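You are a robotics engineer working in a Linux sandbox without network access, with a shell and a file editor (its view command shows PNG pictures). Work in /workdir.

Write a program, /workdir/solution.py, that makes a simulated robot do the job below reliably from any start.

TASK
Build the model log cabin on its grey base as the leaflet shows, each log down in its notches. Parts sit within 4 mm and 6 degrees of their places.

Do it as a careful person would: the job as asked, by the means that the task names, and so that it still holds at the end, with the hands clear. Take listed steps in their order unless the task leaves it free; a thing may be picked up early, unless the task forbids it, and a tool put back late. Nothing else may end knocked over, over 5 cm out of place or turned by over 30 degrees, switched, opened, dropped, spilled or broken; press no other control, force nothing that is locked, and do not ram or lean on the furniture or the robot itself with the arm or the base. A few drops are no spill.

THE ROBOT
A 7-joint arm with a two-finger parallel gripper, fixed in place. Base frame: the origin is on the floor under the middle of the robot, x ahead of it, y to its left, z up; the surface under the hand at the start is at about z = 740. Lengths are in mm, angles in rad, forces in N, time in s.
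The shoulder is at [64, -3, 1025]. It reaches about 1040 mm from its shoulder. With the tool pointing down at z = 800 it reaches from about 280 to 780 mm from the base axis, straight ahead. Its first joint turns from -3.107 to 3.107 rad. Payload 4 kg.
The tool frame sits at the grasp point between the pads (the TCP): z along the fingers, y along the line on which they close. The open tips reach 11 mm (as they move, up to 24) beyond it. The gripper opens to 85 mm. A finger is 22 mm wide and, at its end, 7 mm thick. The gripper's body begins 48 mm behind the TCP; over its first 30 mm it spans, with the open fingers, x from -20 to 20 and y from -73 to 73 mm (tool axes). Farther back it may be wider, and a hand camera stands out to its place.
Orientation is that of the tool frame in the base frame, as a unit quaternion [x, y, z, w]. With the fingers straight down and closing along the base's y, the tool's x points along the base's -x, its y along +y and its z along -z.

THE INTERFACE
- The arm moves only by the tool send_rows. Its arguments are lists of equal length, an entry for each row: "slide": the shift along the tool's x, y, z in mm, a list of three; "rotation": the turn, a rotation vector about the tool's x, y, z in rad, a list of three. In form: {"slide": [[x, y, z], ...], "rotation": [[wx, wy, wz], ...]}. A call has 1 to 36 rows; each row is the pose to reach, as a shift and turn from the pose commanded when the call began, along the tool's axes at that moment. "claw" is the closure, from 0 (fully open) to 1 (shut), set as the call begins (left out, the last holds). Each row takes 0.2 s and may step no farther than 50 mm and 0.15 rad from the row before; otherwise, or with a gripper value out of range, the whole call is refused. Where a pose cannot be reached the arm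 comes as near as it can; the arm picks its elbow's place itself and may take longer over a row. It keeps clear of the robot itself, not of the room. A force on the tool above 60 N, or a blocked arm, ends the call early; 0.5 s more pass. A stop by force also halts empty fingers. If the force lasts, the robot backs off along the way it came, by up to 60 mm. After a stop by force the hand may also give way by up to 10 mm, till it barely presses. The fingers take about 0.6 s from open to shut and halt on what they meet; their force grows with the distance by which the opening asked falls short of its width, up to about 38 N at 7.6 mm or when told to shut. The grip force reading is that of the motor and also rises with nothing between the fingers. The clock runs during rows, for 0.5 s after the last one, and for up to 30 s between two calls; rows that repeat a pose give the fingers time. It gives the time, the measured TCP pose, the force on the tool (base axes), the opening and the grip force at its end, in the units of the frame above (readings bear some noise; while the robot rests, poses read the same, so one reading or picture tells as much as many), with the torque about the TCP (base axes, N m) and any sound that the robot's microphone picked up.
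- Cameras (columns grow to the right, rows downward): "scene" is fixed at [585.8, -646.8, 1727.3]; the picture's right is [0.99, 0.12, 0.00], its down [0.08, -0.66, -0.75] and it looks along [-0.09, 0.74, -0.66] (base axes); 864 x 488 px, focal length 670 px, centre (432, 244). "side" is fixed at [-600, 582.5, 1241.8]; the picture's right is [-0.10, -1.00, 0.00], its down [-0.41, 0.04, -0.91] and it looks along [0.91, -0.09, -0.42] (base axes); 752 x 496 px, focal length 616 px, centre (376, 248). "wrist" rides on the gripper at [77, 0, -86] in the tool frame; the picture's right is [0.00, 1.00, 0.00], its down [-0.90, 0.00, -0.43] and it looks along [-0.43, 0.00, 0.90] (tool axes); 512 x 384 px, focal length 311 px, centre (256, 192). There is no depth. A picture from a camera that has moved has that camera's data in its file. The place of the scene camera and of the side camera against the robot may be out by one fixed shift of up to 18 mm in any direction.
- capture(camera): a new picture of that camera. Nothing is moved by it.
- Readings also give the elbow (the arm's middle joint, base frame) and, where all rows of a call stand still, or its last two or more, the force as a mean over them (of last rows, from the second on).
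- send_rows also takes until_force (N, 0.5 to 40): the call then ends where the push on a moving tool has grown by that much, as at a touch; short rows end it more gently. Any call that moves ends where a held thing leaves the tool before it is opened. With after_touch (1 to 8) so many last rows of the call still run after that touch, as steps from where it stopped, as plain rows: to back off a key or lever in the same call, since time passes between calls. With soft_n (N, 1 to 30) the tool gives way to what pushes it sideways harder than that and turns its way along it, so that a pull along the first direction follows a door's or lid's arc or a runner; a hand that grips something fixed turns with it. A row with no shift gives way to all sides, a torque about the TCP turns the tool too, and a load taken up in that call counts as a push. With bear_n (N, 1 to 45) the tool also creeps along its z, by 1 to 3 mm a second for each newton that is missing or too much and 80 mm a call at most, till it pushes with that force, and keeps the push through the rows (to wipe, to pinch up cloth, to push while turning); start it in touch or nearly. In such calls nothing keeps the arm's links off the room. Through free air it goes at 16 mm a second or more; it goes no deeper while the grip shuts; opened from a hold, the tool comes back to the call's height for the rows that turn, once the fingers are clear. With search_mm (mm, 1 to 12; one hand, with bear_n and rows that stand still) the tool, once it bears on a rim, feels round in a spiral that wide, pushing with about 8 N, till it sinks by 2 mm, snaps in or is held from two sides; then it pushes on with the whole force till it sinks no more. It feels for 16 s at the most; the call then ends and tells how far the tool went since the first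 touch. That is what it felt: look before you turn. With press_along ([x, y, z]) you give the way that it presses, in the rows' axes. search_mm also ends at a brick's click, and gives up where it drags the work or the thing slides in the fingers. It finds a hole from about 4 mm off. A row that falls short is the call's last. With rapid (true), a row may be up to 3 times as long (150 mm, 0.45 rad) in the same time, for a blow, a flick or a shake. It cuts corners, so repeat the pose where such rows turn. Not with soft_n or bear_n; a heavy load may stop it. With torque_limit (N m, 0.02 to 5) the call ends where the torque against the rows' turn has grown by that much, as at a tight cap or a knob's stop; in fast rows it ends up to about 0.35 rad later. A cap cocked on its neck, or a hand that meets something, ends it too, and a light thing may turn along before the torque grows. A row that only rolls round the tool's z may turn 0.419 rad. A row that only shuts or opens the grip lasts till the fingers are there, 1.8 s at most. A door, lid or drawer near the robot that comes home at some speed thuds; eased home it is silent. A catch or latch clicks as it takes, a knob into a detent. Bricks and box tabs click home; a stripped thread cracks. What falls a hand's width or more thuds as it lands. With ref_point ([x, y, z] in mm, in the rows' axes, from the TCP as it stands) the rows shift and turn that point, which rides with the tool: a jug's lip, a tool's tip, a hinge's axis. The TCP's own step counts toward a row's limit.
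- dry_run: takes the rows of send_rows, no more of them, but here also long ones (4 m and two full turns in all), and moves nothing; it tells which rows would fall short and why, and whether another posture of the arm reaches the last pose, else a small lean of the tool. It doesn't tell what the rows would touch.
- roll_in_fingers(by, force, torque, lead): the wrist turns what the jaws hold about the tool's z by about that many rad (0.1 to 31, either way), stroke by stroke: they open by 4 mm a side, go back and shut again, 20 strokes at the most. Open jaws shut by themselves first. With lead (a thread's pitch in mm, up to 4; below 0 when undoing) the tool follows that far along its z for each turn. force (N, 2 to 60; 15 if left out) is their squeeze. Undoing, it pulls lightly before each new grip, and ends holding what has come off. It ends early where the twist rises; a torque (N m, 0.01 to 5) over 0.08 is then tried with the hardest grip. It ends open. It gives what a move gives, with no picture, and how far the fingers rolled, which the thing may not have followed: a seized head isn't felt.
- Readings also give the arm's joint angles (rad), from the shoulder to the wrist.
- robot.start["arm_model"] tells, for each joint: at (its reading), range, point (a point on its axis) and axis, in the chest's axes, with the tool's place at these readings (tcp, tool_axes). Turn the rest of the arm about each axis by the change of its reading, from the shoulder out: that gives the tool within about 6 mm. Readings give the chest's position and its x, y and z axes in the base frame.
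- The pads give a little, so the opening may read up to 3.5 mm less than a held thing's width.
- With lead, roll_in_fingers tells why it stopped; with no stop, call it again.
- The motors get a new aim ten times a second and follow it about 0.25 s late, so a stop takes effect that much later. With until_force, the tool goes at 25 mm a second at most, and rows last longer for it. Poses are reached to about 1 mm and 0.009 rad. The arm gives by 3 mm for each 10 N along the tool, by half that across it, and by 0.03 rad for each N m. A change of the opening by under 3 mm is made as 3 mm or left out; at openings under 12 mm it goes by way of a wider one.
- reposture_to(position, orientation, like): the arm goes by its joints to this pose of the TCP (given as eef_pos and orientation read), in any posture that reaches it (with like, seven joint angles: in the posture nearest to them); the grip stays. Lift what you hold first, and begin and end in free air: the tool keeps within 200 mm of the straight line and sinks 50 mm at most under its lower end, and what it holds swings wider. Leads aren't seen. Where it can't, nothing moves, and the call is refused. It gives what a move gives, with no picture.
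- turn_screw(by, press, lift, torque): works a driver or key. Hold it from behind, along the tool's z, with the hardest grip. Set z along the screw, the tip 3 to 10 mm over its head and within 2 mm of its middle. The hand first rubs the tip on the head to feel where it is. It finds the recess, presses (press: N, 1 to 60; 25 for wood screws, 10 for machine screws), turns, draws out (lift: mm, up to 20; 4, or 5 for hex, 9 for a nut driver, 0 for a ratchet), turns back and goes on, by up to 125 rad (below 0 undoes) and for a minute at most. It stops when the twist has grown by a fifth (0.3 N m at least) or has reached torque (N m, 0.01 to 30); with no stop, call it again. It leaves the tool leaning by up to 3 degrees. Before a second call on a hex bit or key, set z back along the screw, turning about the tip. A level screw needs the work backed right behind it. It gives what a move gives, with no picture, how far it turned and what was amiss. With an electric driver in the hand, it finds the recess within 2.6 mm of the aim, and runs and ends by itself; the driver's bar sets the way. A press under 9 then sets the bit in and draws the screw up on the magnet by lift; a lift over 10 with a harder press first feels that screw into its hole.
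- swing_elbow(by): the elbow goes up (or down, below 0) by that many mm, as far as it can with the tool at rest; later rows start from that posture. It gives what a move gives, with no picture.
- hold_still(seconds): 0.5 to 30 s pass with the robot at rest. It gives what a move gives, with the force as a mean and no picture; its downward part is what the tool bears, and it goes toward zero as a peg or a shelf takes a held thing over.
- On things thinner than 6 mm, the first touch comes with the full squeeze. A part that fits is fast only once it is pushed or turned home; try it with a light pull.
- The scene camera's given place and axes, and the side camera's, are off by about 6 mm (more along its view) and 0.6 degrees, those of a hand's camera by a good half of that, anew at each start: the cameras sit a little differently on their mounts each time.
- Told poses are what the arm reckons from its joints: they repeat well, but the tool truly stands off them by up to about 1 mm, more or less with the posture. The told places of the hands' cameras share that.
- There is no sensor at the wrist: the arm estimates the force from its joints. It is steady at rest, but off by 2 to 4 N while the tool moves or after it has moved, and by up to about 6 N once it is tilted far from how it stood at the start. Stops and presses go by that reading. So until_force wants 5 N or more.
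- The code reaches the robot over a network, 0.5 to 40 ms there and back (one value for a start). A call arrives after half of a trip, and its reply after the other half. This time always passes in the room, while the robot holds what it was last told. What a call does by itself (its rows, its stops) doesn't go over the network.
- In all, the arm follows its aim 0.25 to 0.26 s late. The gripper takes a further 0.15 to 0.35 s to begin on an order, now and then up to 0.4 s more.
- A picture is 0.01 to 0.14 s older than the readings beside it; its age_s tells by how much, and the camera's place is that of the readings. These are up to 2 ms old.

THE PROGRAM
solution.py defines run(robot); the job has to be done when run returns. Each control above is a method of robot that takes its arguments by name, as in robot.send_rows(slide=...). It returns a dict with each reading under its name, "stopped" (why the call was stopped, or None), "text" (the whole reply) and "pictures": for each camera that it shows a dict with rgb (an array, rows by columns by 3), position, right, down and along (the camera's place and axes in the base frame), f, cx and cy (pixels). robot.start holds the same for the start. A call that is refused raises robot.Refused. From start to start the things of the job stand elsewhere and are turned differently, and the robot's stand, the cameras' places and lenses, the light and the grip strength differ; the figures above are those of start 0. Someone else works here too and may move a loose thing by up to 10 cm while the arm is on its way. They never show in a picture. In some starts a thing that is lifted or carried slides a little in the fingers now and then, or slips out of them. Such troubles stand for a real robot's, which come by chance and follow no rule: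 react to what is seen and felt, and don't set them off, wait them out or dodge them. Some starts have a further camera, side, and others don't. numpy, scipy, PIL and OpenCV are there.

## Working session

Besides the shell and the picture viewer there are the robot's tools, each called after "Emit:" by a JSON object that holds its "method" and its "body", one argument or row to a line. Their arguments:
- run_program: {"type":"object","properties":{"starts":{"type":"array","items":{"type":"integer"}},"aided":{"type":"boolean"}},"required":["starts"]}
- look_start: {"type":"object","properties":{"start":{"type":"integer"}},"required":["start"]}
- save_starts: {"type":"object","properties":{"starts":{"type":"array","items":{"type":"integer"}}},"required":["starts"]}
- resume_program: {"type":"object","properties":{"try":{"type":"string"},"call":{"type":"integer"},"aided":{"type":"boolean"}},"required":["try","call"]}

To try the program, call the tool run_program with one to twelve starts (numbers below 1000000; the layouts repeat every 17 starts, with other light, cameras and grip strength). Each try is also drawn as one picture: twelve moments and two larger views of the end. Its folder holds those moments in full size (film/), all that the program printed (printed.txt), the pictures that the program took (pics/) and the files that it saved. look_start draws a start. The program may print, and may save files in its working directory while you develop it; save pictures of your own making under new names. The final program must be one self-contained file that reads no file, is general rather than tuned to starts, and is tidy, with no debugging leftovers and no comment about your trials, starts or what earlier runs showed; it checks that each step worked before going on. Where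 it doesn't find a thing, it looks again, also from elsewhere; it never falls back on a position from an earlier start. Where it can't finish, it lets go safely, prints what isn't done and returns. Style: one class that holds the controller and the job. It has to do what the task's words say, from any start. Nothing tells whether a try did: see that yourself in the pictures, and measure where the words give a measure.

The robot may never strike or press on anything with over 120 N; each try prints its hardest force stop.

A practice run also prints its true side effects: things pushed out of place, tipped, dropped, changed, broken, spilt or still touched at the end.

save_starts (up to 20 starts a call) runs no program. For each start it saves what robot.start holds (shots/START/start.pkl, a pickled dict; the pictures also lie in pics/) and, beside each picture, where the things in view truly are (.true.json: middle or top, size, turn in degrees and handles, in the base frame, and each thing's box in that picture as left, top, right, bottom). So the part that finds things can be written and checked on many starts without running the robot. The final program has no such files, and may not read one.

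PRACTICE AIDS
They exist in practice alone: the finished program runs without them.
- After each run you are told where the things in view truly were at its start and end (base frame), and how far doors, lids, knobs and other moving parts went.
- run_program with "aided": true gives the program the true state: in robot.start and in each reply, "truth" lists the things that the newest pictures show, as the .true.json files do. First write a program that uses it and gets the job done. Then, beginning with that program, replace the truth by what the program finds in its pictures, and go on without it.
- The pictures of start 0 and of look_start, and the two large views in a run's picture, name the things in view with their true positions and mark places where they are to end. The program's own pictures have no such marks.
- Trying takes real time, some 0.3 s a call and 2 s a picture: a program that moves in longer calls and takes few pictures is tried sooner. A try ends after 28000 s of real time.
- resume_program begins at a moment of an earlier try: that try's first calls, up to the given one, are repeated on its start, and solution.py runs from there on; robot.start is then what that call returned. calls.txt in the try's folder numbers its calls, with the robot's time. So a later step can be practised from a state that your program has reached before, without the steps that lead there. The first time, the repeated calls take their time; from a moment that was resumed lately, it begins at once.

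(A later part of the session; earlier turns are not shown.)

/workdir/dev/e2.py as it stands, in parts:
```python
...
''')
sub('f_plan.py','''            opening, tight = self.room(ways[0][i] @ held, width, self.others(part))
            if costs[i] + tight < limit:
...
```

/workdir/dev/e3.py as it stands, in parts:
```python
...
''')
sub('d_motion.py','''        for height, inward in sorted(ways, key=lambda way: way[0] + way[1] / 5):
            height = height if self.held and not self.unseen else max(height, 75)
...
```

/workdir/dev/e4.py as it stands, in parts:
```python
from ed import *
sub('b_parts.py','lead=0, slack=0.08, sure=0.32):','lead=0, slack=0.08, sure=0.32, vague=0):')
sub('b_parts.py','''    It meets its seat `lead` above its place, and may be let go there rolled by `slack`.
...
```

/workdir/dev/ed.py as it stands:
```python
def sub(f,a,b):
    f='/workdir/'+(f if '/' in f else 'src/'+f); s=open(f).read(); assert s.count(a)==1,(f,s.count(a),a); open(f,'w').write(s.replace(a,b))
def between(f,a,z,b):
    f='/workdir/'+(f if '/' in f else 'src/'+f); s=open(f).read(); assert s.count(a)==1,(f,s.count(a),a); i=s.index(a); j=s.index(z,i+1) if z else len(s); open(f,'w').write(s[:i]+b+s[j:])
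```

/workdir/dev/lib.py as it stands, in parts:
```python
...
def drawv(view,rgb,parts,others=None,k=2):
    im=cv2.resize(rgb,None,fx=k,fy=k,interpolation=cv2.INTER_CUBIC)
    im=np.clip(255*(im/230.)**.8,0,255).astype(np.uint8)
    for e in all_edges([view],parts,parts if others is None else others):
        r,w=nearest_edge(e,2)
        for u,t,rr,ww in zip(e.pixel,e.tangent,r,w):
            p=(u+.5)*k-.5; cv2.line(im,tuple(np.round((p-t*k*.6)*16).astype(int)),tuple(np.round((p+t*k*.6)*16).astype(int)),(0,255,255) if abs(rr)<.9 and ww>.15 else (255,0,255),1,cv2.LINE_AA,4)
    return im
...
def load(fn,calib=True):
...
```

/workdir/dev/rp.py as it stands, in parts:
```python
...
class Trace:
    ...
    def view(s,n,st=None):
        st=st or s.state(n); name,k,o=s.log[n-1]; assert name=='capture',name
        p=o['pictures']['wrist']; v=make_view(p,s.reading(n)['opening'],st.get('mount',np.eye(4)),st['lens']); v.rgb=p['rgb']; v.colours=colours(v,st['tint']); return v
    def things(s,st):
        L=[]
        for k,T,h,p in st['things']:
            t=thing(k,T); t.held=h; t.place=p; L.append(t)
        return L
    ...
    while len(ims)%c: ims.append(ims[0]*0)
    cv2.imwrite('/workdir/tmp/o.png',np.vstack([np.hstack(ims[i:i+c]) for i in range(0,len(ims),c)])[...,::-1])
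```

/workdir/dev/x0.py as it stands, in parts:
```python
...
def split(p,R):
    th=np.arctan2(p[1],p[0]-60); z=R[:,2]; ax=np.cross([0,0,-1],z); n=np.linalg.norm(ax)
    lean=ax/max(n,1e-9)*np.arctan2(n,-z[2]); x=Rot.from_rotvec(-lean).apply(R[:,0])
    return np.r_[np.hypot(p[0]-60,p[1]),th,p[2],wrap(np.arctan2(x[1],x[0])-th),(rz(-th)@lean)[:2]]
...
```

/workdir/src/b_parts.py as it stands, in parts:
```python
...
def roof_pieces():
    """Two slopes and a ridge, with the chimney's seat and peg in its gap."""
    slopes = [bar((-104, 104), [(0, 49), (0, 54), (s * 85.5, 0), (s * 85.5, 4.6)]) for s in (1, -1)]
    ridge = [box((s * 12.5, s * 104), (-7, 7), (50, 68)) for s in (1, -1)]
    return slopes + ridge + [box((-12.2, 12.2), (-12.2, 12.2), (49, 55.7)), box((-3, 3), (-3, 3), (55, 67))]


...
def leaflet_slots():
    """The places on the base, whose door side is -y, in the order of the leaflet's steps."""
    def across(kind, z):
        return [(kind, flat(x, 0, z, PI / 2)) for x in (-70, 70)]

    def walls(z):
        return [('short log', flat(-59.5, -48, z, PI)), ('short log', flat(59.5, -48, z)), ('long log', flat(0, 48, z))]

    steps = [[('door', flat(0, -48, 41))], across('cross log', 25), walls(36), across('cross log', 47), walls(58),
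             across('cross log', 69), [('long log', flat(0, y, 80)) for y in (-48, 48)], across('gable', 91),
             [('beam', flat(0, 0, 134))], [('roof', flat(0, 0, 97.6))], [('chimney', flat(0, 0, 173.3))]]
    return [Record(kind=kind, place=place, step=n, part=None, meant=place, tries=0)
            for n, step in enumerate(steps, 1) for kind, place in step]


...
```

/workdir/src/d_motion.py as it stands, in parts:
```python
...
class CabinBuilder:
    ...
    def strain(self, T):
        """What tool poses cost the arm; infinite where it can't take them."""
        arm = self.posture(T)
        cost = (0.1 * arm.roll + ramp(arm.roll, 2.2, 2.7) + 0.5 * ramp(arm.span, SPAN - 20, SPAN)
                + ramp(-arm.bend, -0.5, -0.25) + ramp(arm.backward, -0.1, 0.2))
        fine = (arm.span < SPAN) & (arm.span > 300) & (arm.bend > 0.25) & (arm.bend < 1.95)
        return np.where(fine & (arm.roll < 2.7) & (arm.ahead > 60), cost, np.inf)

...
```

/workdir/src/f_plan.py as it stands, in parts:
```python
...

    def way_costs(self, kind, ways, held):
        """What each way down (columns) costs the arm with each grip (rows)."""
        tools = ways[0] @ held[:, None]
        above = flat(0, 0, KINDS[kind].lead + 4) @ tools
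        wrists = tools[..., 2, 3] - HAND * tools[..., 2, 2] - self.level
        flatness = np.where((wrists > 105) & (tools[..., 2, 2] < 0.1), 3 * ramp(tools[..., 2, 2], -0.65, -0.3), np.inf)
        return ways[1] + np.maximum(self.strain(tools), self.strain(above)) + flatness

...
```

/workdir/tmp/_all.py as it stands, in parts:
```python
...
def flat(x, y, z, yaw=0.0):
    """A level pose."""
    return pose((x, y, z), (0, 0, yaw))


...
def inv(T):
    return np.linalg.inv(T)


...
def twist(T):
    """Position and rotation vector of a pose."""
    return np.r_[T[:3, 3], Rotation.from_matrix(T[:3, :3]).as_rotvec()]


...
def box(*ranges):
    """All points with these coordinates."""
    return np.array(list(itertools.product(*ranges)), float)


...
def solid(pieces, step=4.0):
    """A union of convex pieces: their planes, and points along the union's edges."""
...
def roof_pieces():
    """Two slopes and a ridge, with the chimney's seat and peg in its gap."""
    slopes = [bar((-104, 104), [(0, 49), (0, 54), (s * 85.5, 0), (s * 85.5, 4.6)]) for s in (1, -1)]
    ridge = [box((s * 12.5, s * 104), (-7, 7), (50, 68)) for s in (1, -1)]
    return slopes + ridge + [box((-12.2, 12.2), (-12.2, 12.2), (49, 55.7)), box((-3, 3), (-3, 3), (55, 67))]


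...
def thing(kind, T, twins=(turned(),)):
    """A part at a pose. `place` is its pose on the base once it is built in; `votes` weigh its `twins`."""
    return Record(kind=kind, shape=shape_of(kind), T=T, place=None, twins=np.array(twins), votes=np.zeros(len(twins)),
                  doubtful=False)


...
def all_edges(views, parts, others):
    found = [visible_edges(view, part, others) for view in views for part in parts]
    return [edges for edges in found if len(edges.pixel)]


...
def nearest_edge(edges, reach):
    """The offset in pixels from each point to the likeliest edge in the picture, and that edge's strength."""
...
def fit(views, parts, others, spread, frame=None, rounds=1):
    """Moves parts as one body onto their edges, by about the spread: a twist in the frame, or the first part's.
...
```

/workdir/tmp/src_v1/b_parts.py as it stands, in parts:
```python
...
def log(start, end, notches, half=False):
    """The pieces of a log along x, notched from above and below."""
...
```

```bash
cd /workdir/dev && grep TOUR ../runs/028_start117/log.txt; cat > t63.py <<'EOF'
from rp import *
t=Trace('028_start117')
ns=[n for n in range(501,len(t.log)+1) if t.log[n-1][0]=='capture']
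print(ns)
ims=[]
for n in ns:
    st=t.states[-1]; v=t.view(n,st); L=t.things(st); ch=[x for x in L if x.kind=='chimney'][0]
    im=drawv(v,v.rgb,L,L,3.0); c=im[192*3-230:192*3+170,256*3-230:256*3+230].copy(); cv2.putText(c,str(n),(5,18),0,.6,(255,255,0),2); ims.append(c)
while len(ims)%4: ims.append(ims[0]*0)
cv2.imwrite('/workdir/tmp/o.png',np.vstack([np.hstack(ims[i:i+4]) for i in range(0,len(ims),4)])[...,::-1])
EOF
python t63.py; cat ../src/c_vision.py | sed -n 1,260p
```

```text
503 3s TOUR 1 0.9 0
505 5s TOUR 1 0.6 0.6
507 6s TOUR 1 0 0.9
509 8s TOUR 1 -0.3 0.7
512 10s TOUR 1 0 0
514 12s TOUR 1 -0.3 -0.7
517 14s TOUR 1 0 -0.9
519 16s TOUR 1 0.6 -0.6
519 16s TOUR 0 1.1 0.0
519 16s TOUR 0 0.9 0.5
519 16s TOUR 0 0.9 -0.5
[503, 505, 507, 509, 512, 514, 517, 519]


# ---------------------------------------------------------------- pictures

def told_pose(picture):
    axes = np.column_stack([picture['right'], picture['down'], picture['along']])
    return pose(picture['position'], Rotation.from_matrix(axes).as_rotvec())


def make_view(picture, opening, mount, lens):
    """A wrist picture as brightness and two tints, with the poses of the camera and the tool."""
    told = told_pose(picture) @ mount
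    tones = np.log(cv2.GaussianBlur(np.asarray(picture['rgb'], np.float32), (0, 0), 0.6) + 10)
    red, green, blue = cv2.split(tones)
    view = Record(told=told, f=picture['f'], centre=np.array([picture['cx'], picture['cy']]) - 0.5,
                  image=cv2.merge([(red + green + blue) / 3, 2.5 * (red - green), 1.5 * (green - blue)]),
                  hand=Record(shape=hand_shape(round(opening), 2.0), T=told @ inv(MOUNT)))
    set_lens(view, lens)
    return view


def set_lens(view, lens):
    """Puts a view's camera at its true seat, and marks where the fingers leave the view open."""
    view.eye, view.open = view.told @ lens, np.ones(view.image.shape[:2], np.uint8)
    for piece in view.hand.shape.pieces[:8]:
        outline = project(view, apply(inv(MOUNT @ lens), piece))
        cv2.fillConvexPoly(view.open, cv2.convexHull(outline.astype(np.int32)), 0)


def project(view, points):
    """Pixels of points that are given in the camera's frame."""
    return view.f * points[..., :2] / np.maximum(points[..., 2:], 1.0) + view.centre


def table_tint(views):
    """The commonest yellowish tint in the pictures."""
    tints = np.vstack([view.image[::4, ::4, 1:][view.open[::4, ::4] > 0] for view in views])
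    tints = tints[tints[:, 1] > np.percentile(tints[:, 1], 50)]
    tint = np.median(tints, axis=0)
    for width in (0.3, 0.2, 0.1, 0.1):
        tint = tints[norm(tints - tint) < width].mean(0)
    return tint


def colours(view, tint):
    """For each pixel, how much it is of each colour; the last layer tells where the hand leaves the view open."""
    image = cv2.GaussianBlur(view.image, (0, 0), 0.8)
    light, tints = image[..., 0], image[..., 1:] - tint.astype(np.float32)
    warm = ramp(tints[..., 1], -0.14, -0.06)
    for width in (0.3, 0.2):
        plain = ramp(-norm(tints), -width, -width / 2) * view.open
        tints -= cv2.blur(tints * plain[..., None], (91, 91)) / (cv2.blur(plain, (91, 91)) + 0.05)[..., None]
    red, yellow = cv2.split(tints)
    brown = ramp(red, 0.25, 0.55) * ramp(yellow, -0.45, -0.25)
    green = ramp(-red, 0.25, 0.55) * ramp(yellow, -0.3, -0.1)
    cool = ramp(-yellow, 0.12, 0.3) * ramp(-red, -0.7, -0.4)
    plain = ramp(-np.abs(red - 0.05), -0.35, -0.2) * ramp(yellow, -0.3, -0.15)
    wide = np.ones((int(7000 / max(view.eye[2, 3] - TABLE, 150)),) * 2)
    around = cv2.dilate(cv2.erode(cv2.blur(light, (5, 5)) * (plain > 0.3), wide), wide, iterations=3)
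    pale = plain * ramp(light - np.where(around > 0, around, np.percentile(around, 70) - 0.15), -0.01, 0.08)
    grey, odd = cool * ramp(red, -1.0, -0.7), ramp(norm(tints), 0.08, 0.22)
    layers = [brown, green, grey, cool, odd, pale, warm, np.ones_like(light)]
    return np.dstack(layers).astype(np.float32) * view.open[..., None]


def silhouette(view, parts, colour=None):
    """Where the parts lie in a view, or only their pieces of one colour."""
    mask = np.zeros(view.open.shape, np.uint8)
    for part in parts:
        A = inv(view.eye) @ part.T
        for piece, paint in zip(part.shape.pieces, KINDS[part.kind].paint):
            seen = apply(A, piece)
            if colour in (None, paint) and seen[:, 2].min() > 10:
                cv2.fillConvexPoly(mask, cv2.convexHull((8 * project(view, seen)).astype(np.int32)), 1, shift=3)
    return mask


def unexplained(view, known):
    """The pixels that are in open view and that no known thing accounts for."""
    explained = np.zeros_like(view.open)
    for colour in {paint for part in known for paint in KINDS[part.kind].paint}:
        explained |= cv2.dilate(silhouette(view, known, colour), np.ones((3, 3))) & (view.colours[..., colour] > 0.1)
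    return view.open > cv2.dilate(explained, np.ones((3, 3)))


def make_plan(views, known, level):
    """A grid over what the views show, with the heights of the known things and the colours that they leave."""
    eyes = np.array([view.eye[:2, 3] for view in views])
    plan = Record(views=views, colours=[view.colours * unexplained(view, known)[..., None] for view in views],
                  corner=eyes.min(0) - 420, step=2.0, level=level, size=np.ptp(eyes, axis=0).astype(int) // 2 + 420)
    relief = np.zeros(plan.size[::-1], np.float32)
    for part in known:
        if part.kind != 'leaflet':
            points = apply(part.T, cloud_of(part.kind))
            cells = np.clip(((points[:, :2] - plan.corner) / plan.step).round().astype(int), 0, plan.size - 1)
            np.maximum.at(relief, (cells[:, 1], cells[:, 0]), points[:, 2] - level)
    plan.relief = cv2.morphologyEx(relief, cv2.MORPH_CLOSE, np.ones((3, 3)))
    return plan


def plan_view(plan, colour, height):
    """Where on a level plane the views show a colour (1), another one (-1) or nothing (0)."""
    plane = np.array([[plan.step, 0, plan.corner[0]], [0, plan.step, plan.corner[1]],
                      [0, 0, plan.level + height], [0, 0, 1]])
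    total = 0
    for view, layers in zip(plan.views, plan.colours):
        optics = np.array([[view.f, 0, view.centre[0]], [0, view.f, view.centre[1]], [0, 0, 1]])
        total = total + cv2.warpPerspective(layers[..., [colour, ANY]].copy(), optics @ inv(view.eye)[:3] @ plane,
                                            plan.size.tolist(), flags=cv2.INTER_LINEAR | cv2.WARP_INVERSE_MAP)
    return (2 * total[..., 0] - total[..., 1]) / (total[..., 1] + 0.7)


def probes(kind, lying):
    """Points (x, y, z, colour, weight) that tell a part at rest by its colour, on it and round it."""
    shape, colour = shape_of(kind), KINDS[kind].colour
    if kind == 'leaflet':
        groups = [(box(np.arange(-200, 201, 25), [y], [2 * y]), colour, 1 / 3) for y in (10, 20, 30)]
        groups += [(box([s * 225], (10,), (20,)), colour, -0.2) for s in (1, -1)]
        groups += [(box(np.arange(-200, 201, 25), (-10,), (0,)), colour, -0.6)]
    else:
        low, high = (f(apply(lying, shape.corners), axis=0) for f in (np.min, np.max))
        inset = np.minimum(4, (high - low) / 3)
        xs, ys = (np.linspace(low[i] + inset[i], high[i] - inset[i], int(np.clip((high - low)[i] / 8, 3, 9)))
                  for i in (0, 1))
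        columns = box(xs, ys, np.arange(high[2], 0, -1.0) - 0.5).reshape(len(xs) * len(ys), -1, 3)
        inside = depth(shape, apply(inv(lying), columns)) > 0
        tops = columns[np.arange(len(columns)), inside.argmax(1)][inside.any(1)]
        z = [tops[:, 2].min()]
        groups = [(np.vstack([tops, tops * (1, 1, 0.5)]) if colour == ODD else tops, colour, 1.0)]
        for i, s in itertools.product((0, 1), (0, 1)):
            out = [(low[i] - 4, high[i] + 4)[s]]
            side = box(xs, out, z) if i else box(out, ys, z)
            groups += [(side, colour, -0.3)] + [(side, ODD, -0.1)] * (colour == PALE)
    return np.vstack([np.c_[points, np.full((len(points), 2), (c, w / len(points)))] for points, c, w in groups])


def settle(kind, lying, yaw, plan, cells):
    """How a part would come to lie on the known things if dropped over each cell: tilts, and lifts for each."""
    under = apply(lying, shape_of(kind).wire)
    centre, slim = under.mean(0), np.ptp(under[:, 1]) < 30
    under = under[under[:, 2] <= centre[2]]
    under = under[np.argsort(under[:, 0])[::1 + len(under) // 40]]
    pitches = both_ways(0, 0.08, 0.16, 0.26, 0.38, 0.52, 0.7, 0.9)
    turns = [turned(z=yaw) @ turned(roll, pitch) for pitch in pitches
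             for roll in ((0,) if slim else both_ways(0, 0.2, 0.45, 0.75)) if not roll or pitch in pitches[::2]]
    lifts = []
    for turn in turns:
        points = apply(turn, under).astype(np.float32)
        offsets = (points[:, :2] / plan.step).round().astype(int) @ (1, plan.size[0])
        lifts.append((plan.relief.take(cells + offsets[:, None], mode='clip') - points[:, 2:]).max(0))
    heights = np.array(lifts) + [[apply(turn, centre)[2]] for turn in turns]
    return turns, np.where(heights < heights.min(0) + 2.5, lifts, np.nan)


def candidates(kind, turn, plan, outline, fallen):
    """Yields poses within an outline at which a plan's colours suit a part, standing or fallen; the best first."""
    lying = resting(kind, turn, 0)
    points = probes(kind, lying)
    size = np.ptp(points[:, :2], axis=0)
    shades, shade = np.unique(points[:, 3].astype(int), return_inverse=True)
    layers = int((points[:, 2].max() + fallen * (plan.relief.max() + 30)) / 8) + 2
    maps = np.array([plan_view(plan, colour, 8 * layer) for colour in shades for layer in range(layers)])
    area = np.zeros(maps[0].shape, np.uint8)
    cv2.fillConvexPoly(area, ((outline - plan.corner) / plan.step).astype(np.int32), 1)
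    stride = int(np.clip(size.min() / 14, 1 + fallen, 3))
    likely = cv2.dilate(maps[shade[0] * layers:][:layers].max(0), np.ones((stride * 3,) * 2)) > 0.05
    seeds = np.argwhere((likely & (area > 0))[::stride, ::stride])[:, ::-1] * stride
    cells = seeds @ (1, plan.size[0])
    period = PI if any(apart(turn @ A @ inv(turn), turned(z=PI))[1] < 0.1 for A in KINDS[kind].alike) else 2 * PI
    yaws = np.arange(0, period, min(0.2, 1.5 * stride * plan.step / norm(points[:, :2]).max()))
    scores, poses = np.zeros((len(yaws), len(seeds))), np.zeros((len(yaws), len(seeds), 2), np.float32)
    settled = []
    for i, yaw in enumerate(yaws):
        turns, lifts = settle(kind, lying, yaw, plan, cells) if fallen else ([turned(z=yaw)], np.zeros((1, len(cells))))
        settled.append(turns)
        for k, lift in enumerate(lifts):
            use, moved = np.flatnonzero(np.isfinite(lift)), apply(turns[k], points[:, :3])
            layer = np.clip((moved[:, 2] + (lift[use, None] if fallen else 0)) / 8 + 0.5, 0, layers - 1).astype(int)
            offsets = (moved[:, :2] / plan.step).round().astype(int) @ (1, plan.size[0])
            score = maps.take(cells[use, None] + offsets + (shade * layers + layer) * maps[0].size, mode='clip')
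            score = score @ points[:, 4].astype(np.float32)
            better = use[score > scores[i, use]]
            scores[i, use] = np.maximum(scores[i, use], score)
            poses[i, better] = np.c_[np.full(len(better), k), lift[better]]
    while scores.size and scores.max() > 0.1:
        i, j = np.unravel_index(scores.argmax(), scores.shape)
        k, lift = poses[i, j]
        yield flat(*(plan.corner + seeds[j] * plan.step), plan.level + lift) @ settled[i][int(k)] @ lying
        along, across = apply(turned(z=-yaws[i]), np.c_[seeds - seeds[j], seeds[:, 0]] * plan.step).T[:2]
        near = (0.1, 0.25, 0.2) if fallen else (0.4, 0.5, 0.8)
        scores[np.ix_(np.abs(wrap(yaws - yaws[i], period)) < near[2],
                      (np.abs(along) < near[0] * size[0]) & (np.abs(across) < near[1] * size[1]))] = 0


# ---------------------------------------------------------------- edges

def visible_edges(view, part, others):
    """Points on a part's edges that a view should show, and how their pixels follow a shift of the points."""
    shape, A = part.shape, inv(view.eye) @ part.T
    seen = apply(A, shape.points)
    pixel = project(view, seen)
    index = np.flatnonzero((seen[:, 2] > 20) & (np.abs(pixel - view.centre) < view.centre - 4).all(1))
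    if not any(other is view.hand for other in others):
        index = index[view.open[pixel[index, 1].astype(int), pixel[index, 0].astype(int)] > 0]
    eye, ray = view.eye[:3, 3], part.T[:3, 3] - view.eye[:3, 3]
    for other in [part] + [x for x in others if x is not part]:
        off = other.T[:3, 3] - eye
        if len(index) and norm(off - ray * np.clip(off @ ray / (ray @ ray), 0, 1)) < shape.radius + other.shape.radius:
            into = inv(other.T)
            index = index[~hidden(other.shape, apply(into, eye), apply(into @ part.T, shape.points[index]))]
    seen, pixel = seen[index], pixel[index]
    tangent = project(view, seen + shape.along[index] @ A[:3, :3].T) - pixel
    length = norm(tangent) + 1e-9
    tangent /= length[:, None]
    normal = np.c_[-tangent[:, 1], tangent[:, 0]]
    sides = project(view, seen[:, None] + shape.sides[index] @ A[:3, :3].T) - pixel[:, None]
    sides = (sides * normal[:, None]).sum(2)
    outline = sides[:, 0] * sides[:, 1] > 0
    keep = (length > 0.3 * view.f / seen[:, 2]) & (outline | (np.abs(sides).min(1) > 2.5))
    rate = np.c_[normal, -(normal * seen[:, :2]).sum(1) / seen[:, 2]] * view.f / seen[:, 2:]
    return Record(view=view, pixel=pixel[keep], tangent=tangent[keep], normal=normal[keep], outline=outline[keep],
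                  point=apply(view.eye, seen[keep]), rate=rate[keep] @ view.eye[:3, :3].T)


def all_edges(views, parts, others):
    found = [visible_edges(view, part, others) for view in views for part in parts]
    return [edges for edges in found if len(edges.pixel)]


def jacobian(edges, frame):
    """Pixels across the edges for each unit of a twist that is given in a frame."""
    rate = edges.rate @ frame[:3, :3]
    return np.c_[rate, np.cross(apply(inv(frame), edges.point), rate)]


def strength(edges, reach):
    """How strong an edge of the right direction is, from 0 to 1, at half pixels across each point."""
    offsets = np.arange(-reach - 1, reach + 1.01, 0.5)
    across = edges.pixel[:, None] + edges.normal[:, None] * offsets[:, None]
    before, at, after = (cv2.remap(edges.view.image, (across + k * edges.tangent[:, None]).astype(np.float32), None,
                                   cv2.INTER_LINEAR, borderMode=cv2.BORDER_REPLICATE) for k in (-1.5, 0, 1.5))
    mean = (before + at + after) / 3
    step = norm(mean[:, 4:] - mean[:, :-4])
    clean = np.maximum(step - norm((after - before)[:, 2:-2]) * 2 / 3, 0)
    return step, clean / (clean + 0.15)


def nearest_edge(edges, reach):
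    """The offset in pixels from each point to the likeliest edge in the picture, and that edge's strength."""
    step, power = strength(edges, reach + 0.5)
    a, b, c = step[:, :-2], step[:, 1:-1], step[:, 2:]
    offsets = np.arange(-reach, reach + 0.01, 0.5)
    power = np.where((b >= a) & (b > c), power[:, 1:-1], 0)
    best = np.arange(len(power)), (power * np.exp(-0.5 * (offsets / (0.6 * reach)) ** 2)).argmax(1)
    return offsets[best[1]] + 0.25 * (a - c)[best] / np.minimum((a - 2 * b + c)[best], -1e-6), power[best]


def shift(parts, frame, change):
    """Moves parts together by a twist that is given in a frame."""
    motion = frame @ untwist(change) @ inv(frame)
```

View /workdir/tmp/o.png

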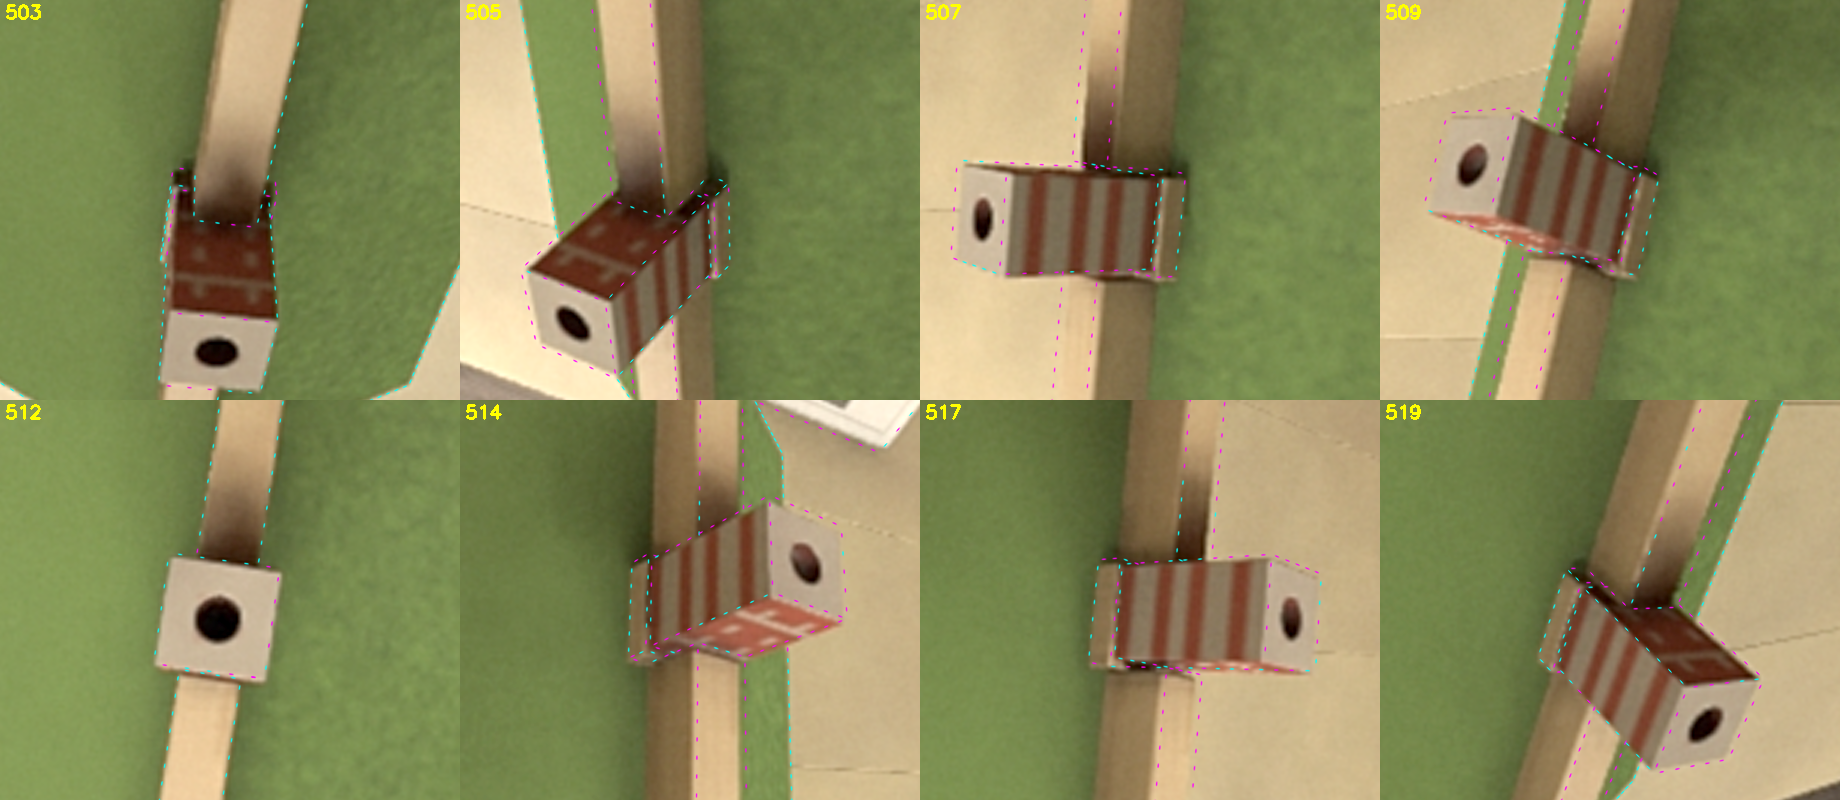

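```bash
cd /workdir/dev && sed -n 260,437p ../src/c_vision.py
```

```text
    motion = frame @ untwist(change) @ inv(frame)
    for part in parts:
        part.T = motion @ part.T


def best_twist(score, spread):
    """The twist within about the spread that scores best, by a search that narrows."""
    random, best = np.random.default_rng(0), np.zeros((1, 6))
    for scale, keep in ((1, 40), (0.4, 20), (0.15, 8), (0.06, 1)):
        steps = random.normal(size=(1200, 6)) * spread * scale
        tries = np.vstack([best, np.repeat(best, len(steps) // len(best), 0) + steps])
        best = tries[np.argsort(-score(tries) * (1 - 0.01 * ((tries / spread) ** 2).sum(1)))[:keep]]
    return best[0]


def onto_edges(found, jacobians, spread):
    """The twist within about the spread that lays most points on edges."""
    J = np.vstack(jacobians).astype(np.float32)
    reach = int(np.clip(2.5 * np.percentile(norm(J * spread), 90), 3, 45))
    power = np.vstack([strength(edges, reach)[1] * (1 + edges.outline[:, None]) for edges in found])
    power = cv2.GaussianBlur(power.astype(np.float32), (7, 1), 1.2)
    power = np.pad(np.maximum(power - power.mean(1, keepdims=True), 0), ((0, 0), (1, 1)))
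    rate = np.abs(J[:, :3]) / norm(J[:, :3])[:, None]
    weight = (rate ** 2 / ((rate ** 2).sum(0) + 8) ** 0.7).sum(1)
    use = np.random.default_rng(0).permutation(len(J))[:500]
    J, power, weight = J[use], power[use], weight[use]

    def score(tries):
        column = np.clip(2 * (tries.astype(np.float32) @ J.T + reach) + 1.5, 0, power.shape[1] - 1).astype(int)
        return power[np.arange(len(J)), column] @ weight

    return best_twist(score, spread)


def onto_colour(views, part):
    """Moves a part whose colour is its own alone, in any way, till it covers most of that colour in the views."""
    sort = KINDS[part.kind]
    pieces = np.array([piece for piece, paint in zip(sort.pieces, sort.paint) if paint == sort.colour])
    maps = [cv2.resize(2 * view.colours[..., sort.colour] - view.open * 0.8, None, fx=0.25, fy=0.25,
                       interpolation=cv2.INTER_AREA) for view in views]

    def covered(shown, outlines):
        mask = np.zeros(shown.shape, np.uint8)
        for outline in outlines.astype(np.int32):
            cv2.fillConvexPoly(mask, cv2.convexHull(outline), 1, shift=2)
        return shown[mask > 0].sum()

    def score(tries):
        moved = pieces @ Rotation.from_rotvec(-tries[:, 3:]).as_matrix()[:, None] + tries[:, None, None, :3]
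        return np.sum([[covered(shown, outlines) for outlines in project(view, apply(inv(view.eye) @ part.T, moved))]
                       for view, shown in zip(views, maps)], axis=0)

    part.T = part.T @ untwist(best_twist(score, np.array([25, 25, 25, 0.3, 0.3, 0.3])))


def normal_equations(edges, J, reach):
    """The robust least-squares terms that draw points to the edges nearest to them."""
    offset, power = nearest_edge(edges, reach)
    weight = 0.5 * power * (power > 0.15) / (1 + (4 * offset / reach) ** 2) ** 2
    return J.T @ (J * weight[:, None]), J.T @ (weight * offset)


def fit(views, parts, others, spread, frame=None, rounds=1):
    """Moves parts as one body onto their edges, by about the spread: a twist in the frame, or the first part's.

    So many rounds of search come before the fine fit. Returns how firmly the edges fix each way of moving.
    """
    frame = parts[0].T if frame is None else frame
    spread, start, H = np.maximum(spread, 1e-6), parts[0].T, np.zeros((6, 6))
    for reach in [0] * rounds + [3] + [2] * 6:
        found = all_edges(views, parts, others)
        if not found:
            break
        jacobians = [jacobian(edges, frame) for edges in found]
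        if reach:
            H, b = (sum(x) for x in zip(*(normal_equations(e, J, reach) for e, J in zip(found, jacobians))))
            so_far = twist(inv(frame) @ parts[0].T @ inv(start) @ frame)
            change = np.linalg.solve(H + np.diag(spread ** -2), b - so_far / spread ** 2)
            shift(parts, frame, 1.3 * change)
            if reach == 2 and norm(change * (1, 1, 1, 80, 80, 80)) < 0.05:
                break
        else:
            shift(parts, frame, onto_edges(found, jacobians, spread))
    return H


def refit(views, parts, others, narrow, wide, frame):
    """Fits parts close to where they are thought to be, or farther off where the edges clearly say so."""
    start, results = [part.T for part in parts], []
    for spread, rounds, bonus in ((narrow, 0, 0.06), (wide, 2, 0)):
        for part, T in zip(parts, start):
            part.T = T
        fit(views, parts, others, np.array(spread), frame, rounds)
        results.append((evidence(views, parts, others, 0.25 - bonus), [part.T for part in parts]))
    for part, T in zip(parts, max(results, key=lambda result: result[0])[1]):
        part.T = T


def agreement(views, part, others):
    """How well a part lies on edges in the views, lengthwise and crosswise, and how much of it they show."""
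    hits, total = np.zeros(3), np.zeros(3)
    for edges in all_edges(views, [part], others):
        offset, power = nearest_edge(edges, 2)
        rate = edges.rate @ part.T[:3, :3]
        weight = (rate / norm(rate)[:, None]) ** 4 * (1 + edges.outline[:, None])
        hits += (power * np.exp(-0.5 * (offset / 0.9) ** 2)) @ weight
        total += weight.sum(0)
    share = total / (total + 6)
    return np.exp(share @ np.log(hits / (total + 1e-9) + 0.02) / (share.sum() + 1e-9)) * (total.sum() > 0), total.sum()


def evidence(views, parts, others, usual=0.25):
    """How much of the parts' edges the views show, beyond what is usual by chance."""
    total = 0.0
    for edges in all_edges(views, parts, others):
        offset, power = nearest_edge(edges, 2)
        total += (power * np.exp(-0.5 * (offset / 0.9) ** 2) - usual).sum()
    return total


def colour_shares(views, part, others):
    """How much of the part's colour the views show inside its silhouette, and how much round it."""
    sums, cross = np.zeros((2, 2)), np.ones((3, 3))
    near = [x for x in others if norm(x.T[:2, 3] - part.T[:2, 3]) < part.shape.radius + x.shape.radius + 50]
    for view in views:
        mask = silhouette(view, [part])
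        if mask.any():
            free, colour = unexplained(view, near), view.colours[..., KINDS[part.kind].colour]
            inner = cv2.erode(mask, cross) > 0
            outer = cv2.dilate(mask, cross, iterations=5) > cv2.dilate(mask, cross)
            sums += [(colour[area & free].sum(), (area & free).sum()) for area in (inner, outer)]
    return (sums[:, 0] + 0.5 * 20) / (sums[:, 1] + 20)


def contrast(views, part, others):
    return np.subtract(*colour_shares(views, part, others))


def presence(views, part, others):
    """How well the views bear out that a part is still there, whatever lies round it."""
    return agreement(views, part, others)[0] * (0.35 + 0.65 * colour_shares(views, part, others)[0])


def traces(lost, turn, plan, others):
    """The poses round a lost part's last one where edges suit it best, as colour tells little among its like."""
    kind, found = lost.kind, []
    lying, spots = resting(kind, turned(z=-yaw_of(turn)) @ turn, 0), box(*[both_ways(0, 18, 36)] * 2) + lost.T[:2, 3]
    cells = ((spots - plan.corner) / plan.step).round().astype(int) @ (1, plan.size[0])
    for yaw in both_ways(0, 0.3):
        turns, lifts = settle(kind, lying, yaw_of(lost.T) + yaw, plan, cells)
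        for spot, lift, k in zip(spots, lifts.T, np.isfinite(lifts).argmax(0)):
            part = thing(kind, flat(*spot, plan.level + lift[k]) @ turns[k] @ lying)
            fit(plan.views, [part], others, play(kind, 8), rounds=2)
            if gap(part.shape, part.T, others) > -5 and all(apart(part.T, T)[0] > 3 for _, T in found):
                found.append((agreement(plan.views, part, others)[0], part.T))
    return [T for _, T in sorted(found, key=lambda pair: -pair[0])[:5]]


def calibrate(views, base, lens):
    """The camera's true seat against its told one, from several views of the base; moves the base to suit."""
    sights = []
    for view in views:
        seen = thing('base', base.T)
        H = fit([view], [seen], [], np.array([5, 5, 6, 0.015, 0.015, 0.015]), rounds=2)
        if agreement([view], seen, [])[1] > 150:
            wobble = np.diag([0.3, 0.3, 0.3, 0.001, 0.001, 0.001]) ** 2
            weight = np.linalg.cholesky(inv(inv(H + 1e-6 * np.eye(6)) + wobble)).T
            sights.append((view.told, inv(view.eye) @ seen.T, weight))
    level = flat(*base.T[:2, 3], TABLE, yaw_of(base.T))
    prior = np.array([4, 4, 12, 0.01, 0.01, 0.01, 30, 30, 0.7, 0.001, 0.001, 0.2])

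    def misfit(x):
        return np.concatenate([weight @ twist(inv(told @ untwist(x[:6]) @ seen) @ level @ untwist(x[6:]))
                               for told, seen, weight in sights] + [x / prior])

    x = least_squares(misfit, np.r_[twist(lens), np.zeros(6)], x_scale=prior, loss='cauchy', f_scale=2.5).x
    base.T = flat(*(level @ untwist(x[6:]))[:3, 3], yaw_of(level) + x[11])
    return untwist(x[:6])
```

```bash
cd /workdir && ls shots/0 shots/0/pics | head -20; python - <<'EOF'
import json,glob
f=sorted(glob.glob('/workdir/shots/0/pics/*true.json'))
for x in f[:1]:
    d=json.load(open(x)); print(type(d), str(d)[:600])
names=set()
for x in glob.glob('/workdir/shots/*/pics/*true.json'):
    d=json.load(open(x))
    for t in (d if isinstance(d,list) else d.get('things')):
        names.add((t.get('name') or t.get('what'), str(t.get('size'))))
for n in sorted(names,key=str): print(n)
EOF
```

```text
shots/0:
pics
start.pkl

shots/0/pics:
000_scene.json
000_scene.png
000_scene.true.json
000_side.json
000_side.png
000_side.true.json
000_wrist.json
000_wrist.png
000_wrist.true.json
<class 'dict'> {'time_s': 0.0, 'things': [{'name': 'cabin base', 'centre': [448.0, 519.0, 752.0], 'size': [224.0, 188.0, 25.0], 'yaw': -45.0, 'tilt': 0, 'foot_top_z': [740.0, 765.0], 'box': [378, 182, 504, 268]}, {'name': 'cabin door', 'centre': [336.0, 424.0, 767.0], 'size': [44.0, 12.0, 54.0], 'yaw': -39.0, 'tilt': 0, 'foot_top_z': [740.0, 794.0], 'box': [373, 224, 392, 254]}, {'name': 'cross log', 'centre': [216.0, 511.0, 751.0], 'size': [148.0, 22.0, 22.0], 'yaw': -135.0, 'tilt': 0, 'foot_top_z': [740.0, 762.0], 'box': [307, 198, 368, 233]}, {'name': 'cross log', 'centre': [206.0, 590.0, 751.0], 'size': 
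('cabin base', '[224.0, 188.0, 25.0]')
('cabin door', '[44.0, 12.0, 54.0]')
('cross log', '[148.0, 22.0, 22.0]')
('long log', '[192.0, 22.0, 22.0]')
('short log', '[73.0, 22.0, 22.0]')
```

```bash
cd /workdir/dev && cat > t64.py <<'EOF'
from rp import *
np.set_printoptions(precision=2,suppress=True)
t=Trace('028_start117'); st=t.states[-1]
ns=[n for n in range(501,len(t.log)+1) if t.log[n-1][0]=='capture']
V=[t.view(n,st) for n in ns]; L=t.things(st)
base=[x for x in L if x.kind=='base'][0]; roof=[x for x in L if x.kind=='roof'][0]; ch=[x for x in L if x.kind=='chimney'][0]
print('base',base.T[:3,3], 'roof on base',twist(inv(base.T)@roof.T))
def body(pieces,T,kind='roof'):
    x=thing(kind,T); x.shape=solid(pieces,2.0); return x
def ev(parts,others,s=0.6):
    tot=0;n=0
    for e in all_edges(V,parts,others):
        o,p=nearest_edge(e,2); tot+=(p*np.exp(-.5*(o/s)**2)).sum(); n+=len(o)
    return tot/n
walls=[x for x in L if x.place is not None and x.kind not in('roof','chimney','gable','beam')]
T0=base.T; fit(V,walls,L,np.array([2,2,2,.003,.003,.01]),T0,rounds=1); print('walls shift',twist(inv(T0)@base.T))
for g in [x for x in L if x.kind in('gable','beam')]:
    T0=g.T; fit(V,[g],L,np.array([2,2,2,.003,.003,.01]),rounds=1); print(g.kind,'on base',twist(inv(base.T)@g.T)[:3])
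P=roof_pieces()
sl=body(P[:2],roof.T); rest=[x for x in L if x is not roof]
fit(V,[sl],rest+[roof],np.array([2,2,2,.01,.01,.01]),rounds=1); print('slopes on base',twist(inv(base.T)@sl.T)[:3],twist(inv(roof.T)@sl.T),ev([sl],rest+[roof]))
for w in (6,6.25,6.5,6.75,7):
  for ln in (103,104):
    r=body([box((s*12.5,s*ln),(-w,w),(48,66)) for s in(1,-1)],sl.T)
    fit(V,[r],rest+[sl],np.array([2,2,2,.003,.003,.01]),rounds=1); print('ridge w',w,ln,twist(inv(sl.T)@r.T)[:3]+(0,0,66),round(ev([r],rest+[sl]),3))
r=body([box((s*12.5,s*104),(-6.5,6.5),(48,66)) for s in(1,-1)],sl.T)
for w in (11.7,12,12.3,12.6):
    q=body([box((-w,w),(-w,w),(46,55.7))],sl.T); fit(V,[q],rest+[sl,r],np.array([1,1,2,.003,.003,.003]),rounds=1); print('seat',w,twist(inv(sl.T)@q.T)[:3]+(0,0,55.7),round(ev([q],rest+[sl,r]),3))
for w in (10.6,10.8,11):
  for h in(19,19.5,20):
    c=body([box((-w,w),(-w,w),(-h,h))],ch.T,'chimney'); o=[x for x in rest if x is not ch]+[sl,r]
    fit(V,[c],o,np.array([2,2,2,.01,.01,.03]),rounds=1); print('chimney',w,h,twist(inv(sl.T)@c.T)[:3],round(ev([c],o),3))
EOF
python t64.py
```

```text
base [600.51  20.78 739.24] roof on base [-0.73  0.31 97.6   0.    0.    0.  ]
walls shift [ 0.66  0.18  1.64  0.   -0.   -0.  ]
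gable on base [-71.86  -0.34  89.37]
gable on base [68.27 -0.18 89.36]
beam on base [ -0.68  -0.42 132.36]
slopes on base [-0.59 -0.17 95.15] [ 0.8  -0.31 -0.81  0.    0.    0.  ] 0.6256836248928164
ridge w 6 103 [-0.14  1.52 67.1 ] 0.304
ridge w 6 104 [ 0.12  0.86 67.69] 0.307
ridge w 6.25 103 [ 0.02  1.41 66.94] 0.353
ridge w 6.25 104 [ 0.14  1.39 66.94] 0.359
ridge w 6.5 103 [ 0.06  1.13 66.84] 0.405
ridge w 6.5 104 [ 0.22  1.08 66.77] 0.41
ridge w 6.75 103 [-0.05  0.81 66.91] 0.482
ridge w 6.75 104 [ 0.31  0.8  66.88] 0.483
ridge w 7 103 [ 0.03  0.62 66.92] 0.538
ridge w 7 104 [ 0.32  0.6  66.95] 0.532
seat 11.7 [ 0.3   0.11 57.02] 0.371
seat 12 [ 0.06  0.21 57.32] 0.379
seat 12.3 [-0.21  0.44 57.45] 0.33
seat 12.6 [-0.44  0.56 57.83] 0.293
chimney 10.6 19 [-0.48  0.8  75.79] 0.422
chimney 10.6 19.5 [-0.46  0.68 75.41] 0.461
chimney 10.6 20 [-0.51  0.57 75.37] 0.433
chimney 10.8 19 [-0.54  0.66 75.93] 0.45
chimney 10.8 19.5 [-0.59  0.58 75.55] 0.487
chimney 10.8 20 [-0.59  0.6  75.19] 0.454
chimney 11 19 [-0.71  0.75 76.11] 0.435
chimney 11 19.5 [-0.65  0.63 75.67] 0.469
chimney 11 20 [-0.73  0.77 75.22] 0.427
```

```bash
cd /workdir/dev && cat > t65.py <<'EOF'
from rp import *
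np.set_printoptions(precision=2,suppress=True)
def body(pieces,T,kind='roof'):
    x=thing(kind,T); x.shape=solid(pieces,2.0); return x
for run in sorted(glob.glob('/workdir/runs/02[1-8]*/trace.pkl')):
    run=run.split('/')[-2]
    try: t=Trace(run)
    except Exception as e: continue
    for st in t.states:
        if st['tag'] not in('INSPECT',): continue
        if not any(k=='roof' and p is not None for k,T,h,p in st['things']): continue
        ns=[n for n in range(st['n']+1,min(len(t.log),st['n']+14)+1) if t.log[n-1][0]=='capture'][:4]
        V=[t.view(n,st) for n in ns]; L=t.things(st)
        base=[x for x in L if x.kind=='base'][0]; roof=[x for x in L if x.kind=='roof'][0]
        rest=[x for x in L if x is not roof]; P=roof_pieces()
        sl=body(P[:2],roof.T); fit(V,[sl],rest+[roof],np.array([2,2,2,.01,.01,.01]),rounds=1)
        r=body([box((s*12.5,s*104),(-7,7),(48,66)) for s in(1,-1)],sl.T); fit(V,[r],rest+[sl],np.array([2,2,2,.003,.003,.01]),rounds=1)
        q=body([box((-12.2,12.2),(-12.2,12.2),(46,55.7))],sl.T); fit(V,[q],rest+[sl,r],np.array([1,1,2,.003,.003,.003]),rounds=1)
        print(run,st['n'],len(V),'level',round(st['level'],2),'slopes',twist(inv(roof.T)@sl.T)[:3],round(sl.T[2,3]-740,2),'ridge',twist(inv(sl.T)@r.T)[:3]+(0,0,66),'seat',twist(inv(sl.T)@q.T)[:3]+(0,0,55.7))
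EOF
python t65.py
```

```text
026_start6 648 4 level 739.37 slopes [-0.1   0.16 -0.45] 95.82 ridge [-0.01 -0.08 67.47] seat [-0.02 -0.29 55.68]
```

```bash
cd /workdir/dev && python - <<'EOF'
from ed import *
sub('b_parts.py',"box((s * 12.5, s * 104), (-7, 7), (50, 68))","box((s * 12.5, s * 104), (-7, 7), (50, 67.2))")
sub('b_parts.py',"box((-3, 3), (-3, 3), (55, 67))","box((-3.3, 3.3), (-3.3, 3.3), (55, 66))")
sub('b_parts.py',"flat(0, 0, 97.6))], [('chimney', flat(0, 0, 173.3))]]","flat(0, 0, 97.2))], [('chimney', flat(0, 0, 172.9))]]")
sub('d_motion.py' if 'def way_costs' in open('../src/d_motion.py').read() else 'f_plan.py','''        """What each way down (columns) costs the arm with each grip (rows)."""''','''        """What each way down (columns) costs with each grip (rows). The chimney's peg is best seen across the ridge."""''')
sub('f_plan.py','''        return ways[1] + np.maximum(self.strain(tools), self.strain(above)) + flatness''','''        lengthwise = 0.3 * (kind == 'chimney') * np.abs(tools[..., :3, 0] @ ways[0][0, :3, 0])
        return ways[1] + np.maximum(self.strain(tools), self.strain(above)) + flatness + lengthwise''')
EOF
cd .. && ./build.sh dev/dbg.py && cat src/[a-z]_*.py | grep -v 'self\.note(' | awk 'length>120' ; cat dev/ev.sh
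```

```text
1822 solution.py
#!/bin/bash
# ev.sh run [from to]: unusual events only
awk -v a=${2:-0} -v b=${3:-99999} '$1>=a && $1<=b' /workdir/runs/$1/log.txt | awk '/ grip /{g=1} !g{next} / sits /{ if (!last) next } {last=($0~/SEARCH|INSPECT|sits/)} /FORGET|SEARCH|searched|found|ASIDE|INSPECT|SHOVE|stopped|sits| end |DROP|grip .* (False|PERCH)/||(/ down /&&!/down 0.0 0.0/){print}' | sed -E 's/ [0-9]+s / /; s/ +/ /g; s/\[ /[/g; s/send stopped in row/stop/' | cut -c1-${W:-100}
```

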